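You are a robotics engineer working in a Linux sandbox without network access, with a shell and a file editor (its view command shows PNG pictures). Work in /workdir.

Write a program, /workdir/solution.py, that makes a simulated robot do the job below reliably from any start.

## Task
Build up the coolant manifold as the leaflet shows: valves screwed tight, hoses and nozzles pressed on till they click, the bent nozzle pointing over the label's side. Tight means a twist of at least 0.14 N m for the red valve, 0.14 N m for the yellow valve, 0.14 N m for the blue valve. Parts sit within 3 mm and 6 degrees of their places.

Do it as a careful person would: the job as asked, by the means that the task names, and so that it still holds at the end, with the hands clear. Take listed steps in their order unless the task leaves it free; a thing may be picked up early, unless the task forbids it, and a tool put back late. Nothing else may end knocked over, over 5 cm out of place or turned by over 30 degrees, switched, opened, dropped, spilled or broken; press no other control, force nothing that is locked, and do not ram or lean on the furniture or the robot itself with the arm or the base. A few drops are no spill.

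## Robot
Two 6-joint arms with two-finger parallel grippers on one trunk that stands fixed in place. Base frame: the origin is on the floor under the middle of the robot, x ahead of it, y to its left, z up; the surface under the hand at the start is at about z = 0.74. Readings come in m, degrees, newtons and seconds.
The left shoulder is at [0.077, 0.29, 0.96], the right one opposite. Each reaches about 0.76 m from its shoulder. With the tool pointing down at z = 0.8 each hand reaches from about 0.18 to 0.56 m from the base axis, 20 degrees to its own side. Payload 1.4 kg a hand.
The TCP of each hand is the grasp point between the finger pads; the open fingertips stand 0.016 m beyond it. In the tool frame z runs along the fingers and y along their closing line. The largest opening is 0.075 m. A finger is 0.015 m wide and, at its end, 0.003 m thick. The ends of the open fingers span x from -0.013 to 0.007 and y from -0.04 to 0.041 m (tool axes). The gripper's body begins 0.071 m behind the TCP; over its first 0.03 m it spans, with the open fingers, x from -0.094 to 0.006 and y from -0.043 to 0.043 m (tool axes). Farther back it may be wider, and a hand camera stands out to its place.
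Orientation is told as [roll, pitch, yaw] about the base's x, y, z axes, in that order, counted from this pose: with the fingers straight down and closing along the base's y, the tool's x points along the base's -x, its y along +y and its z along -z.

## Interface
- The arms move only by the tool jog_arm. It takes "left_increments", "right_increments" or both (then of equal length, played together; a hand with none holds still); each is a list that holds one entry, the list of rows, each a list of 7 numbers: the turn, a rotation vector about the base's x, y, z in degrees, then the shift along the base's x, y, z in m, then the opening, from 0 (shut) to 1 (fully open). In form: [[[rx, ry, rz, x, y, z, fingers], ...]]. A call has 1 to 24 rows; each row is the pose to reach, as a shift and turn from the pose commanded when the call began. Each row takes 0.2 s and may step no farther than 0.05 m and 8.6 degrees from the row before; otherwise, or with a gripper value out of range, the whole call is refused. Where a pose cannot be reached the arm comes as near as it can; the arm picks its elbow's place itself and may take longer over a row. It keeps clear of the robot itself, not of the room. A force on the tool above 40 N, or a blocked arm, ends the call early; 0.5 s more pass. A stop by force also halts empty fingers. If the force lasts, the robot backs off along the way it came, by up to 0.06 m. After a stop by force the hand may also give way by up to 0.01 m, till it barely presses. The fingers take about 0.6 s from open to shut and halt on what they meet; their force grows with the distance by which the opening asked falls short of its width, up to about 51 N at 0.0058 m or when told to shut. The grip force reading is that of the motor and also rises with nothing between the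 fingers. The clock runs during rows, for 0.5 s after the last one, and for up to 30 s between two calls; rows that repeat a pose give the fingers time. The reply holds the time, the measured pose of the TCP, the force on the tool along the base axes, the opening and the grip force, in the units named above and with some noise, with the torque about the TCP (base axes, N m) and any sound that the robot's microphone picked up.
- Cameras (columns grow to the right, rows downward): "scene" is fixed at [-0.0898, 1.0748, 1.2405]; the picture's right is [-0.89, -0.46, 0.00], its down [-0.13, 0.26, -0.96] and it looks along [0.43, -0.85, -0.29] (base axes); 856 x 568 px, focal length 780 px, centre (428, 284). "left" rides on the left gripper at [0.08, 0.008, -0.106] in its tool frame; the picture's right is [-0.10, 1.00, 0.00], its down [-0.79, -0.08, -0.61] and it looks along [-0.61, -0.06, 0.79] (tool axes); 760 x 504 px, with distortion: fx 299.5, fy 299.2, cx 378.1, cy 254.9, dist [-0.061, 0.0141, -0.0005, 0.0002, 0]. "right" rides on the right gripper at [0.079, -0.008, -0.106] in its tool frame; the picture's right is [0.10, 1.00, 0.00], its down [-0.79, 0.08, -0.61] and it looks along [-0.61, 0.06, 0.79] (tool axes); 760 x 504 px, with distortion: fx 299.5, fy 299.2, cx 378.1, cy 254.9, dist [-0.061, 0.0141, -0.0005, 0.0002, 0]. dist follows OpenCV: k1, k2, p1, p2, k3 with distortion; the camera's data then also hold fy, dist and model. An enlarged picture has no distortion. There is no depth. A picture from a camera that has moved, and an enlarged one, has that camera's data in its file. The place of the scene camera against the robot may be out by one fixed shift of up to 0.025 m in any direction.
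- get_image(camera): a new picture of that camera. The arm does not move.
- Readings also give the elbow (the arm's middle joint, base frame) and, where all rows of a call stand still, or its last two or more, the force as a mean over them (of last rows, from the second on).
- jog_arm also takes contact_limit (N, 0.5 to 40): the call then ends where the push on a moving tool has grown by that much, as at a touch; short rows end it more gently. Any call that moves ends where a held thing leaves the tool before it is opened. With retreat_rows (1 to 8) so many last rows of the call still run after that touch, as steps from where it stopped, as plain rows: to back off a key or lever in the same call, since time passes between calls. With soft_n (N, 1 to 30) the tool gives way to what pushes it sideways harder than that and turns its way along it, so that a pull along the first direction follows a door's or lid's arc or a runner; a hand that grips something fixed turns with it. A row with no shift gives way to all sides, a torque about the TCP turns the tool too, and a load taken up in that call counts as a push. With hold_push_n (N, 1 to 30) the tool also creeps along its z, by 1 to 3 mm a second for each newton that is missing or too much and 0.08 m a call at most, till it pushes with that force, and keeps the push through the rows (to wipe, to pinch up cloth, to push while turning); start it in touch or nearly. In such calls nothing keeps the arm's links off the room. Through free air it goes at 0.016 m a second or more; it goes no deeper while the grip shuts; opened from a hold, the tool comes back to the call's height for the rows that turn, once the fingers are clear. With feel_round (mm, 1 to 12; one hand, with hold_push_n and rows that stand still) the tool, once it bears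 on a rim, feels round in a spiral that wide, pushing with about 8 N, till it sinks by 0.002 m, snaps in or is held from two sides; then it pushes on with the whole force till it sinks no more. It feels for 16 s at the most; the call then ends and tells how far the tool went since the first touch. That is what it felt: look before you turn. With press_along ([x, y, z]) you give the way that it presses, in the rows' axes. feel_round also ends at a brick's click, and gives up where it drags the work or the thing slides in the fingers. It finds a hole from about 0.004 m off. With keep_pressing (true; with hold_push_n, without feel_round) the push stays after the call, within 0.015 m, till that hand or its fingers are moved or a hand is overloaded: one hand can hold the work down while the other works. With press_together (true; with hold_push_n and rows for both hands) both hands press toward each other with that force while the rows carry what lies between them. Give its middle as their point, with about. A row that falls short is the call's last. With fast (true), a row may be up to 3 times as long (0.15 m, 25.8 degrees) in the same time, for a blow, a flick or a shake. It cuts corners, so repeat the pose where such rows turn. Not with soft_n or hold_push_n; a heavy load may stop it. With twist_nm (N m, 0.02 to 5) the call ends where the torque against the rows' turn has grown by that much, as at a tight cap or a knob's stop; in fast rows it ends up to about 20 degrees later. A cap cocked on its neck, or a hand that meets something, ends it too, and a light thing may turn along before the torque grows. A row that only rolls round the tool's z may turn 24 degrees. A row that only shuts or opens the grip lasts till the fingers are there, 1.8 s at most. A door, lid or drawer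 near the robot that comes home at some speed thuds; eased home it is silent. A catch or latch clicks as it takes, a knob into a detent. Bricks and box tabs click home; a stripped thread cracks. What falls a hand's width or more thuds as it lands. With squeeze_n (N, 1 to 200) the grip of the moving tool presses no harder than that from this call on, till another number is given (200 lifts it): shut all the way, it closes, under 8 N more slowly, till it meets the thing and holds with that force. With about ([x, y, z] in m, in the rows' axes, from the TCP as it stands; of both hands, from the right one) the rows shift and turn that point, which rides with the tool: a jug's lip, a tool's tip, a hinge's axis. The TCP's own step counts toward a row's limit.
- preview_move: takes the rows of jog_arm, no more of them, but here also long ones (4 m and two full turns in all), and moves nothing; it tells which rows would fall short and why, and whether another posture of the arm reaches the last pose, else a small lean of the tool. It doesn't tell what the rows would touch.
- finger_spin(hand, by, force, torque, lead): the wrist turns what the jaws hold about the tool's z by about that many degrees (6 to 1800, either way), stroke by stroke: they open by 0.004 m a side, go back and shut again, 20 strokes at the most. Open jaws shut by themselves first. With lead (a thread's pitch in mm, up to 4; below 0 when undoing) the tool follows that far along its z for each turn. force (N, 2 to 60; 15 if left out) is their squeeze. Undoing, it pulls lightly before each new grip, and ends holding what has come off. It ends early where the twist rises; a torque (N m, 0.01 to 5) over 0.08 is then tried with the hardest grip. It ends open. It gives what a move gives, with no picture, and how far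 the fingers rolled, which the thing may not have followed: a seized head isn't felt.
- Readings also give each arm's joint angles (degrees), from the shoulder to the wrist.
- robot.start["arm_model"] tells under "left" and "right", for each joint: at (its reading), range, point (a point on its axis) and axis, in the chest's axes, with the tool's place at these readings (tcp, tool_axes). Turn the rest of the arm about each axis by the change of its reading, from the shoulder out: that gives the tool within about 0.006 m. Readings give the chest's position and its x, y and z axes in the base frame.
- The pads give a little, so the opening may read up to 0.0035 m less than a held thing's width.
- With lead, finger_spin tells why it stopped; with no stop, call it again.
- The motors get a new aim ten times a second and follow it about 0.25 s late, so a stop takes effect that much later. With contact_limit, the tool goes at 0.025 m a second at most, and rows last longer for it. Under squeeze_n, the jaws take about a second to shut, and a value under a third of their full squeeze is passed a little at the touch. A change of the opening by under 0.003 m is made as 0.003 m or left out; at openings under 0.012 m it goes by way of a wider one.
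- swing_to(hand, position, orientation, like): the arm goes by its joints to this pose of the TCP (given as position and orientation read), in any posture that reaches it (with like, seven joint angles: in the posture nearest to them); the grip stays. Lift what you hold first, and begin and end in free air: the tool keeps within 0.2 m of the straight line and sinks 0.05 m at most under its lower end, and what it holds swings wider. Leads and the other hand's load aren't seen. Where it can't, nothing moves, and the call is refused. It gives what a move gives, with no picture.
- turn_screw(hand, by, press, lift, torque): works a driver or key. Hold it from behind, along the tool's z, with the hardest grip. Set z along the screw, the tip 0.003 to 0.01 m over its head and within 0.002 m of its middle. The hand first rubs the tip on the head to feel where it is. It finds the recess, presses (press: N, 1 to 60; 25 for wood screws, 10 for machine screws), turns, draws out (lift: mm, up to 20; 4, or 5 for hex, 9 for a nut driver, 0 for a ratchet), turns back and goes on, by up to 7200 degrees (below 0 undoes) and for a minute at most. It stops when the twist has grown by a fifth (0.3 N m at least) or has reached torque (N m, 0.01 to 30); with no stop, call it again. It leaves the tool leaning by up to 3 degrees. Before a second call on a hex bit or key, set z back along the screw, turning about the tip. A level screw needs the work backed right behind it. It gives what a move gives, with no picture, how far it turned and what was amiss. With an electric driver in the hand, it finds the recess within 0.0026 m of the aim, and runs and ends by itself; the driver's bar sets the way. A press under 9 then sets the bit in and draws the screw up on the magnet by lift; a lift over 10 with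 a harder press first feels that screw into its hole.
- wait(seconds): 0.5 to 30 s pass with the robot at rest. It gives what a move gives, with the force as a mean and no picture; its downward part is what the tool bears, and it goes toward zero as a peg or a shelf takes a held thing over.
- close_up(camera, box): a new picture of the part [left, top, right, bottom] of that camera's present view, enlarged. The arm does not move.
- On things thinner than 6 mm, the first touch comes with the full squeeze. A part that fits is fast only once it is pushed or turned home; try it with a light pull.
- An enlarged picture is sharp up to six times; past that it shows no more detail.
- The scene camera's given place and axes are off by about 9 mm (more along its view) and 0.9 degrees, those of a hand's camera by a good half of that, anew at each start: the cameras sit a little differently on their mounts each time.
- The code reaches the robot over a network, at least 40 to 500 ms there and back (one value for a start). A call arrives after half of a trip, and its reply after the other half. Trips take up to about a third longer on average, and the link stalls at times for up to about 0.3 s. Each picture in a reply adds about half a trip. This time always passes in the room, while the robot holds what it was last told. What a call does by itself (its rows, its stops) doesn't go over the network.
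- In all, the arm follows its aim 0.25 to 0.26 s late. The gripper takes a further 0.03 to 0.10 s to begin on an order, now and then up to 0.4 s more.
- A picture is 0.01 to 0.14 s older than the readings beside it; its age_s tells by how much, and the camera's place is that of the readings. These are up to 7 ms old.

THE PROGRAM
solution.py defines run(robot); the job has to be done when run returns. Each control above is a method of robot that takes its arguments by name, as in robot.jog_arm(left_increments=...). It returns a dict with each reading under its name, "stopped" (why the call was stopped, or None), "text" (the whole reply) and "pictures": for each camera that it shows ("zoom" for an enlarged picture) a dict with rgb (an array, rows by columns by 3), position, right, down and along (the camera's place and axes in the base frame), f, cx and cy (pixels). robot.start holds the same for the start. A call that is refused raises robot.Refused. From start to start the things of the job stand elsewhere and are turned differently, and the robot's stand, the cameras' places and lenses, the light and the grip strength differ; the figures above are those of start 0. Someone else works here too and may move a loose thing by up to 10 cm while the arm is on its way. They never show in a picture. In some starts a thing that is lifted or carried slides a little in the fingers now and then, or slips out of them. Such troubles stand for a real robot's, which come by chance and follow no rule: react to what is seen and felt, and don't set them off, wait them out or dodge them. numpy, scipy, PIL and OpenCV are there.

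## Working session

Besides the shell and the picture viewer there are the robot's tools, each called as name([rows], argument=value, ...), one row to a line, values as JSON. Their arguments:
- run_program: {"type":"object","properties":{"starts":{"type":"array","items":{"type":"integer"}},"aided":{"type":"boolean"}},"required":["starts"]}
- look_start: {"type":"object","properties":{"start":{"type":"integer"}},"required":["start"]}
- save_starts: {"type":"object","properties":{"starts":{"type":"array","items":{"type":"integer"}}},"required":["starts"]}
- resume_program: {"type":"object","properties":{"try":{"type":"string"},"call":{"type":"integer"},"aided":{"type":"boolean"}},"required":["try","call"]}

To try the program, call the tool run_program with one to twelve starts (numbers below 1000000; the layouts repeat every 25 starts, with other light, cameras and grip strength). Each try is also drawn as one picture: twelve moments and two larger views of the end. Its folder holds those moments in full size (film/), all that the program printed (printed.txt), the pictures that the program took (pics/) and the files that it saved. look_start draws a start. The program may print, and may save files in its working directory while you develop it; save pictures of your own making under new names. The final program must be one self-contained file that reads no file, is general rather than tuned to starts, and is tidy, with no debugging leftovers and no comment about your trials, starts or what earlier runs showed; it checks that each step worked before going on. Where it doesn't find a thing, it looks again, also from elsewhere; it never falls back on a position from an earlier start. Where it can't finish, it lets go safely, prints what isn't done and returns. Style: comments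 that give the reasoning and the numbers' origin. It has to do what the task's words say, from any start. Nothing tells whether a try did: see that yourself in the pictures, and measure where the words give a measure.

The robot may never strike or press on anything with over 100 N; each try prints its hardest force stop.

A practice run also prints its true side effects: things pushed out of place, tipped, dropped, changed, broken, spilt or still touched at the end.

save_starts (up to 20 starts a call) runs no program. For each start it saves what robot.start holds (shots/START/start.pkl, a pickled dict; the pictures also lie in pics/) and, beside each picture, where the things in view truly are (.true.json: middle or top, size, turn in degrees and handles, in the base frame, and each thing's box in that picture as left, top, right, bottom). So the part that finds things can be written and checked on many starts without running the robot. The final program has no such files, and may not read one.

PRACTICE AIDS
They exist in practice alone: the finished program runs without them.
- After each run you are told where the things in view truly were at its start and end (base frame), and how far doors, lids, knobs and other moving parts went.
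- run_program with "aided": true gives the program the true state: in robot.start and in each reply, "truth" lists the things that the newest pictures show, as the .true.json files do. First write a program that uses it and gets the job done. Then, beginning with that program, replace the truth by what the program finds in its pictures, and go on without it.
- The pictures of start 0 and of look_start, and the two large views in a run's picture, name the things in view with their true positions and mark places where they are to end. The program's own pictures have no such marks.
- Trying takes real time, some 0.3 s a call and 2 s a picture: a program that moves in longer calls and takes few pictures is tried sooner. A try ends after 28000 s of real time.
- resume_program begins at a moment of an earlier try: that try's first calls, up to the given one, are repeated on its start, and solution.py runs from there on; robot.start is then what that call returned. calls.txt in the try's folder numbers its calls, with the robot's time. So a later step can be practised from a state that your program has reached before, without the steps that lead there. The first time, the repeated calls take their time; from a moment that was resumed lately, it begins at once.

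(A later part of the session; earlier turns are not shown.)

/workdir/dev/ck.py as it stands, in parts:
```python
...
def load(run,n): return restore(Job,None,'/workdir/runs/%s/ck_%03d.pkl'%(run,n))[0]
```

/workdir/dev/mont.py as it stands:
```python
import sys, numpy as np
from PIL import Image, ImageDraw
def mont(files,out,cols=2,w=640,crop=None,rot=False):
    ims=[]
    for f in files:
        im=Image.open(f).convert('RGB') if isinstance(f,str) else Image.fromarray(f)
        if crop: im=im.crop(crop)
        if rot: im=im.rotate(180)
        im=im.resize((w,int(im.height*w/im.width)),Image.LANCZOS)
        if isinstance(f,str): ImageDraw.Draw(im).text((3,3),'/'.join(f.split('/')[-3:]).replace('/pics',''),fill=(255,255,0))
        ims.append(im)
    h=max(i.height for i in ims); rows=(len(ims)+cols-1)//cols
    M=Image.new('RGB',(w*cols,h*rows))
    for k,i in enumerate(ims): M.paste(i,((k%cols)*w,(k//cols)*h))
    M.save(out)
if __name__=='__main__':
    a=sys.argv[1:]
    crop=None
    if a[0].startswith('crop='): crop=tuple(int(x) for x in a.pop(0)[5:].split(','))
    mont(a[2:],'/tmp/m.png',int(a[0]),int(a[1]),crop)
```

```bash
cd /workdir; grep -n "medium" runs/060_start604/out.txt | cut -c1-170 | head -30; awk '/pick medium/{f=1} f' runs/060_start604/out.txt | cut -c1-150 | head -50
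```

```text
239:[416 837s] next medium hose None 7.0
241:[418 842s] sight medium hose False [0.36 0.31 1.  ] [ 6.  14.8  0. ] tilt 83 z 751.3
242:[418 842s] TROUBLE the medium hose is not where it was
244:[424 851s] found medium hose [ 689.76 -363.69  750.71] [12.88  8.24 -0.53] [  0.57   0.72 231.33]
245:[424 851s] next medium hose None 1.2
247:[426 855s] sight medium hose True [0.85 0.73 1.  ] [ 5.5  2.1 -2.6] tilt 105 z 748.1
248:[426 855s] pick medium hose right cost 2.9 gap 0.036 slant -6 lean 150 skew 0 q [ -7.  74.  51.  12. -14. -22.]
253:[432 865s] TROUBLE there is no room to lay the medium hose down
254:[432 865s] TROUBLE there is no room to lay the medium hose down
255:[432 865s] TROUBLE there is no room to lay the medium hose down
256:[432 865s] TROUBLE there is no room to lay the medium hose down
269:devsol.Trouble: the medium hose could not be fitted
[426 855s] pick medium hose right cost 2.9 gap 0.036 slant -6 lean 150 skew 0 q [ -7.  74.  51.  12. -14. -22.]
[427 857s]   down [0.5 0.8 1.5]  [0.5 0.3 1. ]
[428 859s]   down [-5.2  0.6 -8.3]  [-2.2  0.6  0.8]
[430 862s]   down [ 3.5 -0.2  4.3]  [-0.1  0.3  0.6]
[431 863s]   shut 0.0211 0.022 [ 3.7 -0.3  3.4] [-0.4 -0.1  2.3]
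[432 865s] TROUBLE there is no room to lay the medium hose down
[432 865s] TROUBLE there is no room to lay the medium hose down
[432 865s] TROUBLE there is no room to lay the medium hose down
[432 865s] TROUBLE there is no room to lay the medium hose down
[433 869s] Traceback (most recent call last):
  File "solution.py", line 2293, in run
    try: go(Rec(robot))
         ~~^^^^^^^^^^^^
  File "solution.py", line 2311, in go
    try: J.build()
         ~~~~~~~^^
  File "solution.py", line 2219, in build
    self.fit_part(kind)
    ~~~~~~~~~~~~~^^^^^^
  File "solution.py", line 2205, in fit_part
    raise Trouble('the %s could not be fitted' % kind.name)
devsol.Trouble: the medium hose could not be fitted
```

```bash
cd /workdir; ls runs/060_start604 | grep "^v4[12]"; rm -f /tmp/m.png; python3 dev/mont.py 2 760 runs/060_start604/v418_sight.jpg runs/060_start604/v426_sight.jpg; sed -n 236,248p runs/060_start604/out.txt | cut -c1-170; cat dev/parts.py
```

```text
v415_gauge.jpg
v415_seat.jpg
v418_sight.jpg
v422_search.jpg
v424_search.jpg
v426_sight.jpg
[412 833s]   pressed 22 [-0.44  0.99 -1.27] [-0.7  1.3  6.7] click 0.0209
[415 835s]   seat 0.87 [ 1.  -2.1  1.1  0.1  0.1 -0.3] [0.2 0.1 0.5]
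[415 835s] gauge [0.9  0.86 1.  ] [-0.6 -0.2  0.5] [-0.   0.  -0.1] tilt 0.3 turn 29.8
[416 837s] next medium hose None 7.0
[418 842s] doubt [0.27 0.27 1.  ]
[418 842s] sight medium hose False [0.36 0.31 1.  ] [ 6.  14.8  0. ] tilt 83 z 751.3
[418 842s] TROUBLE the medium hose is not where it was
[419 846s] travel missed [ 0.44 -0.93  0.07  0.14 -0.22  0.68] [ 1.4 -0.2  0.6]
[424 851s] found medium hose [ 689.76 -363.69  750.71] [12.88  8.24 -0.53] [  0.57   0.72 231.33]
[424 851s] next medium hose None 1.2
[426 855s] doubt [0.64 0.26 1.  ]
[426 855s] sight medium hose True [0.85 0.73 1.  ] [ 5.5  2.1 -2.6] tilt 105 z 748.1
[426 855s] pick medium hose right cost 2.9 gap 0.036 slant -6 lean 150 skew 0 q [ -7.  74.  51.  12. -14. -22.]
from calib import *
#BEGIN
class Kind:
    """A part: its shape, and how it lies on a level top (tilt of its axis, turns about it, height of its middle)."""

    def __init__(self, name, body, colour, length, tilt, height, rolls=(0,)):
        self.name, self.body, self.colour, self.length = name, body, colour, length / 1000
        self.family = name.split()[1]
        self.round = self.family != 'nozzle' or colour == 'red'
        self.points = np.vstack([points for points, _ in body])
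        self.middle = np.array([0, 0, self.length / 2])
        self.tilt, self.rolls = tilt, rolls
        self.rests = [pose(rot([0, 0, heading]) @ rot([0, tilt, 0]) @ rot([0, 0, roll]), [0, 0, TABLE + height / 1000])
                      @ pose(p=-self.middle) for heading in range(0, 360, 12) for roll in rolls]
        if self.family != 'valve':
            self.rests += [pose(rot([0, 0, heading]), [0, 0, TABLE + (0.012 if self.family == 'hose' else 0)])
                           for heading in range(0, 1 if self.round else 360, 20)]


VALVES = [Kind(colour + ' valve', valve(colour), colour, 61, 97, 13) for colour in COLOURS]
HOSES = [Kind(name + ' hose', hose(links), 'grey', 27.5 + 16 * links, 90, 11)
         for name, links in (('long', 4), ('short', 2), ('medium', 3))]
NOZZLES = [Kind('jet nozzle', nozzle('red'), 'red', 45, 104, 8), Kind('fan nozzle', nozzle('yellow'), 'yellow', 43, 104, 9),
           Kind('bent nozzle', nozzle('blue'), 'blue', 38, 100, 9.5, (105, -105))]
KINDS = VALVES + HOSES + NOZZLES
MANIFOLD = RINGS + [(block([-19.5, 19.5], [-105, 105], [0, BLOCK_TOP]), None), (block([-23.5, 23.5], [-129, 129], [0, 3]), None),
                    (block([-8, 8], [-113, -105], [6, 22]), None)]


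def evidence(view, colour):
    """How much each pixel looks like this colour of part; hoses are told from paper and steel by being dark."""
    if colour != 'grey':
        return view.map(colour)
    if 'hose' not in view.maps:
        bench = np.median(view.smooth[::4, ::4, 1][view.map('bench')[::4, ::4] > 0.5].tolist() or [120])
        view.maps['hose'] = view.map('grey') * ramp(view.smooth[..., 1] / bench, 1.3, 1.05).astype(np.float32)
    return view.maps['hose']


class Patch:
    """The surroundings of one spot, as a camera aimed straight at it would show them, at 1.25 mm a pixel."""

    def __init__(self, view, spot, hidden, half=64):
        self.view, self.spot = view, spot
        self.axes = Rotation.align_vectors([unit(spot)], [UP])[0].as_matrix()
        self.f, self.half = np.linalg.norm(spot) / 0.00125, half
        grid = np.stack(np.meshgrid(*[np.arange(-half, half + 1)] * 2), -1)
        self.uv = view.project(self.ray(grid + half))
        self.seen = (view.inside(self.uv) & (sample(hidden, self.uv) == 0)).astype(np.float32)
        self.maps = {}

    def ray(self, uv):
        return np.concatenate([(uv - self.half) / self.f, np.ones_like(uv[..., :1])], -1) @ self.axes.T

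    def project(self, P):
        P = P @ self.axes
        return P[..., :2] / P[..., 2:] * self.f + self.half

    def gain(self, colour):
        """+1 where a pixel has the colour, -1 where it has not, 0 where it is hidden."""
        if colour not in self.maps:
            self.maps[colour] = (2 * sample(evidence(self.view, colour), self.uv) - 1) * self.seen
        return self.maps[colour]

    def stencils(self, body, X):
        masks = {}
        for points, colour in sorted(body, key=lambda piece: -apply(X, piece[0].mean(0))[2]):
            uv = self.project(apply(X, points))
            for other in masks.values():
                draw(other, uv, 0)
            draw(masks.setdefault(colour or 'brass', np.zeros(self.seen.shape, np.uint8)), uv)
        return masks

    def match(self, body, X, reach):
        """Slide the body's silhouette across the line of sight to where it covers most of its colours."""
        masks = self.stencils(body, X)
        x, y, w, h = cv2.boundingRect(sum(masks.values()))
        if not w:
            return -np.inf, X
        score = sum(cv2.matchTemplate(np.pad(self.gain(colour), reach)[y:y + h + 2 * reach, x:x + w + 2 * reach],
                                      mask[y:y + h, x:x + w].astype(np.float32), cv2.TM_CCORR) for colour, mask in masks.items())
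        _, best, _, at = cv2.minMaxLoc(score)
        return best, shifted(X, self.axes[:, :2] @ (np.array(at) - reach) * 0.00125)

    def slide(self, kind, T, reach):
        """The same for a part at T in the base frame, which stays at its height."""
        C = self.view.camera
        score, X = self.match(kind.body, inv(C) @ T, reach)
        middle = apply(X, kind.middle)
        scale = (apply(T, kind.middle)[2] - C[2, 3]) / min(C[2, :3] @ middle, -0.001)
        return score, shifted(X, middle * (np.clip(scale, 0.8, 1.25) - 1))

    def spill(self, kind, X):
        """Pixels of the part's colour from 2 to 6 mm outside its silhouette: many where it is a piece of something larger."""
        whole = sum(self.stencils(kind.body, X).values())
        return (self.gain(kind.colour)[grown(whole, 5) > grown(whole, 2)] > 0).sum()

    def judge(self, body, X):
        """Pixels explained, their share of the visible silhouette, and the share of the silhouette that is visible."""
        masks = self.stencils(body, X)
        score = sum((self.gain(colour) * mask).sum() for colour, mask in masks.items())
        whole = sum(masks.values())
        seen = (whole * self.seen).sum()
        return score, score / max(seen, 1), seen / max(whole.sum(), 1)


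class Sighting:
    def __init__(self, kind, view, X, covariance, edges, score, cover, visible):
        self.kind, self.view, self.X, self.covariance = kind, view, X, covariance
        self.edges, self.score, self.cover, self.visible = edges, score, cover, visible
        self.merit = score * (0.25 + edges)
        self.good = min(cover, edges) > (0.55 if visible > 0.5 else 0.68) and visible > 0.25

    @property
    def pose(self):
        return self.view.camera @ self.X

    @property
    def middle(self):
        return apply(self.pose, self.kind.middle)

    def compare(self, views):
        """Add up what this reading explains in all these pictures, near ones counting most; it may be 4 mm off in each."""
        pose_, total, weights = self.pose, 0.0, 1.0
        for view, hidden in views:
            X = inv(view.camera) @ pose_
            middle = apply(X, self.kind.middle)
            if middle[2] > 0.1 and view.inside(view.project(middle), 5):
                patch = Patch(view, middle, hidden, 48)
                score, X = patch.match(self.kind.body, X, 4)
                weight = min(1, 0.35 / middle[2]) ** 2
                total += weight * max(0, score - 1.5 * patch.spill(self.kind, X))
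                weights += weight * patch.judge(self.kind.body, X)[2]
        self.support = total / weights * ramp(self.edges, 0.4, 1.0) * (1 + 0.3 * self.visible)

    def covered_by(self, other):
        """Whether the other part, if it is there, accounts for the pixels that this reading comes from."""
        X = inv(self.view.camera) @ other.pose
        if np.linalg.norm(np.cross(apply(X, other.kind.middle), unit(apply(self.X, self.kind.middle)))) > 0.07:
            return False
        own = silhouette(self.view, self.kind.body, self.X)
        return (own & grown(silhouette(self.view, other.kind.body, X), 4)).sum() > 0.45 * own.sum()


def refine(kind, view, X, hidden, degrees=8, metres=0.005, first=4.0):
    """Fit the part's outline, starting from X, which is known to these degrees and metres in the base's axes."""
    middle = apply(X, kind.middle)
    axes = np.kron(np.eye(2), (view.camera @ X)[:3, :3])
    prior = axes.T @ spread(degrees, metres) @ axes
    if kind.round:
        prior[2], prior[:, 2], prior[2, 2] = 0, 0, 1e-8
    per_mm = view.f[0] / middle[2] / 1000
    reaches = [max(3, round(mm * per_mm)) for mm in first * np.array([1, 1, 0.6, 0.4, 0.25, 0.1, 0])]
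    centred = pose(p=kind.middle)
    X, covariance, edges = fit([(view, hidden)], placed(kind.body, inv(centred)), X @ centred, prior, reaches)
    X = X @ inv(centred)
    return Sighting(kind, view, X, covariance, edges, *Patch(view, middle, hidden).judge(kind.body, X))


def identify(view, uv, kinds, hidden):
    """Those of these kinds of part, lying or standing, that best explain what the picture shows round this pixel."""
    C = view.camera
    patch = Patch(view, apply(inv(C), view.onto(uv, TABLE + 0.011)), hidden)
    sightings = []
    for kind in kinds:
        tries = []
        for rest in kind.rests:
            middle = apply(rest, kind.middle)
            tries.append(patch.slide(kind, shifted(rest, view.onto(uv, middle[2]) - middle), 20))
        tries.sort(key=lambda entry: -entry[0])
        taken = []
        for score, X in tries:
            same = [X[:3, 2] @ Y[:3, 2] > 0.85 and (kind.round or X[:3, 0] @ Y[:3, 0] > 0.7) for Y in taken]
            if score > max(80, 0.7 * tries[0][0]) and len(taken) < 3 and not any(same):
                taken.append(X)
        sightings += [refine(kind, view, X, hidden) for X in taken]
    best = max([seen.merit for seen in sightings], default=0)
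    return [seen for seen in sightings if seen.merit > 0.55 * best and seen.cover > 0.4 and seen.edges > 0.45]


def on_seat(view, hidden, kind, poses):
    """The reading, if there is one, that the part stands at one of these poses."""
    X = [inv(view.camera) @ T for T in poses]
    if not X or not view.inside(view.project(apply(X[0], kind.middle)), 10):
        return []
    patch = Patch(view, apply(X[0], kind.middle), hidden)
    X = max((patch.match(kind.body, start, 4) for start in X), key=lambda tried: tried[0])[1]
    seen = refine(kind, view, X, hidden, degrees=[4, 4, 10], metres=0.003)
    return [seen] if seen.cover > 0.4 and seen.edges > 0.45 else []


def grown(mask, pixels):
    return cv2.dilate(mask, cv2.getStructuringElement(cv2.MORPH_ELLIPSE, (2 * round(pixels) + 1,) * 2))


def spots(view, colour, hidden):
    """Pixels in the middle of part-sized patches of this colour that border on the bench."""
    C = view.camera
    per_mm = view.f[0] / np.linalg.norm(view.onto(view.size / 2, TABLE) - C[:3, 3]) / 1000
    mask = ((evidence(view, colour) > 0.5) & (hidden == 0)).astype(np.uint8)
    mask = cv2.morphologyEx(mask, cv2.MORPH_OPEN, np.ones((max(3, round(3 * per_mm)),) * 2, np.uint8))
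    count, labels, stats, centres = cv2.connectedComponentsWithStats(mask)
    found = []
    for k in np.nonzero(stats[1:, 4] > 40)[0] + 1:
        P = view.onto(centres[k], TABLE + 0.011)
        scale = view.f[0] / apply(inv(C), P)[2] / 1000
        if 150 < stats[k, 4] / scale ** 2 < 6000 and np.linalg.norm(P - C[:3, 3]) < 0.6:
            own = (labels == k).astype(np.uint8)
            rim = (grown(own, 5 * scale) > grown(own, 2 * scale)) & (hidden == 0)
            if rim.any() and view.map('bench')[rim].mean() > 0.3:
                found.append(centres[k])
    return found


def find_parts(views, kinds, seats=None):
    """The poses of these kinds of part in (view, hidden pixels) pairs. One picture can't tell a standing hose from
    one that lies pointing away, so every reading of every picture is held against all the other pictures."""
    found = {}
    for colour in sorted({kind.colour for kind in kinds}):
        alike = [kind for kind in kinds if kind.colour == colour]
        sightings = [seen for view, hidden in views for uv in spots(view, colour, hidden) for seen in identify(view, uv, alike, hidden)]
        for (view, hidden), kind in itertools.product(views, alike):
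            sightings += on_seat(view, hidden, kind, (seats or {}).get(kind, []))
        for seen in sightings:
            seen.compare(views)
        sightings.sort(key=lambda seen: -seen.support)
        best = 0, {}
        for order in itertools.permutations(alike):
            chosen = {}
            for kind in order:
                for seen in sightings:
                    if seen.kind is kind and seen.support > 0 and not any(
                            seen.covered_by(other) or other.covered_by(seen) for other in chosen.values()):
                        chosen[kind] = seen
                        break
            best = max(best, (sum(seen.support for seen in chosen.values()), chosen), key=lambda entry: entry[0])
        found.update(best[1])
    return found
```

View /tmp/m.png

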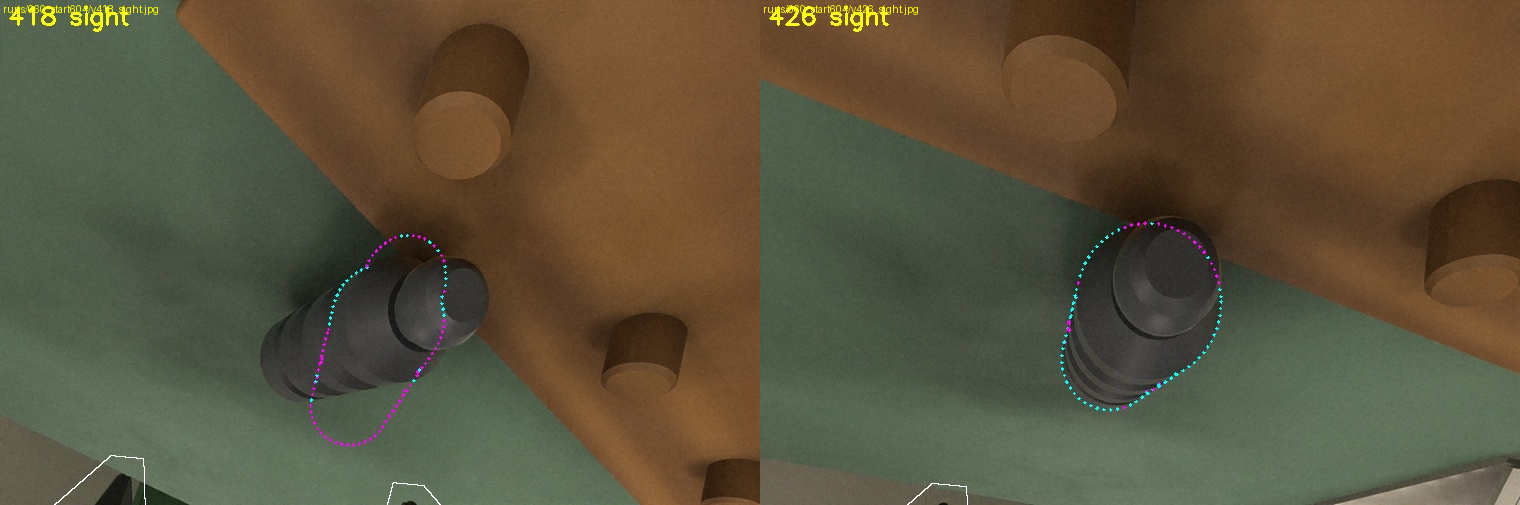

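```bash
cd /workdir; ls runs/060_start604 | grep -v "^[vd][0-9]\|^ck_"; python3 - <<'E'
import json,glob
for f in glob.glob('shots/4/pics/*scene.true.json'):
    t=json.load(open(f)); t=t.get('things',t) if isinstance(t,dict) else t
    for x in t: print({k:v for k,v in x.items() if k not in('box',)})
E
rm -f /tmp/m.png; python3 dev/mont.py 2 760 runs/060_start604/v422_search.jpg runs/060_start604/v424_search.jpg
```

```text
calls.txt
film
film.png
lags.txt
out.txt
pics
printed.txt
replies.txt
solution.py
votes.npy
{'name': 'red valve', 'centre': [0.62, -0.205, 0.753], 'size': [0.028, 0.028, 0.061], 'yaw': -20.0, 'tilt': 97, 'foot_top_z': [0.733, 0.773]}
{'name': 'long jointed hose', 'centre': [0.638, -0.405, 0.798], 'size': [0.022, 0.022, 0.092], 'yaw': -91.0, 'tilt': 0, 'foot_top_z': [0.752, 0.844]}
{'name': 'jet nozzle', 'centre': [0.538, -0.293, 0.748], 'size': [0.022, 0.022, 0.045], 'yaw': -85.0, 'tilt': 104, 'foot_top_z': [0.73, 0.767]}
{'name': 'yellow valve', 'centre': [0.577, 0.006, 0.753], 'size': [0.028, 0.028, 0.061], 'yaw': -149.0, 'tilt': 96, 'foot_top_z': [0.731, 0.775]}
{'name': 'short jointed hose', 'centre': [0.449, -0.011, 0.751], 'size': [0.022, 0.022, 0.06], 'yaw': -62.0, 'tilt': 90, 'foot_top_z': [0.74, 0.762]}
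{'name': 'fan nozzle', 'centre': [0.511, -0.489, 0.749], 'size': [0.032, 0.022, 0.043], 'yaw': -26.0, 'tilt': 104, 'foot_top_z': [0.733, 0.765]}
{'name': 'blue valve', 'centre': [0.36, 0.171, 0.753], 'size': [0.028, 0.028, 0.061], 'yaw': 141.0, 'tilt': 97, 'foot_top_z': [0.731, 0.775]}
{'name': 'medium jointed hose', 'centre': [0.683, -0.375, 0.76], 'size': [0.022, 0.022, 0.076], 'yaw': 44.0, 'tilt': 76, 'foot_top_z': [0.739, 0.781]}
{'name': 'bent nozzle', 'centre': [0.462, -0.133, 0.749], 'size': [0.022, 0.033, 0.038], 'yaw': 104.0, 'tilt': 100, 'foot_top_z': [0.731, 0.766]}
{'name': 'valve block', 'centre': [0.52, 0.18, 0.748], 'size': [0.17, 0.044, 0.016], 'yaw': -90.0, 'tilt': 0, 'foot_top_z': [0.74, 0.756]}
```

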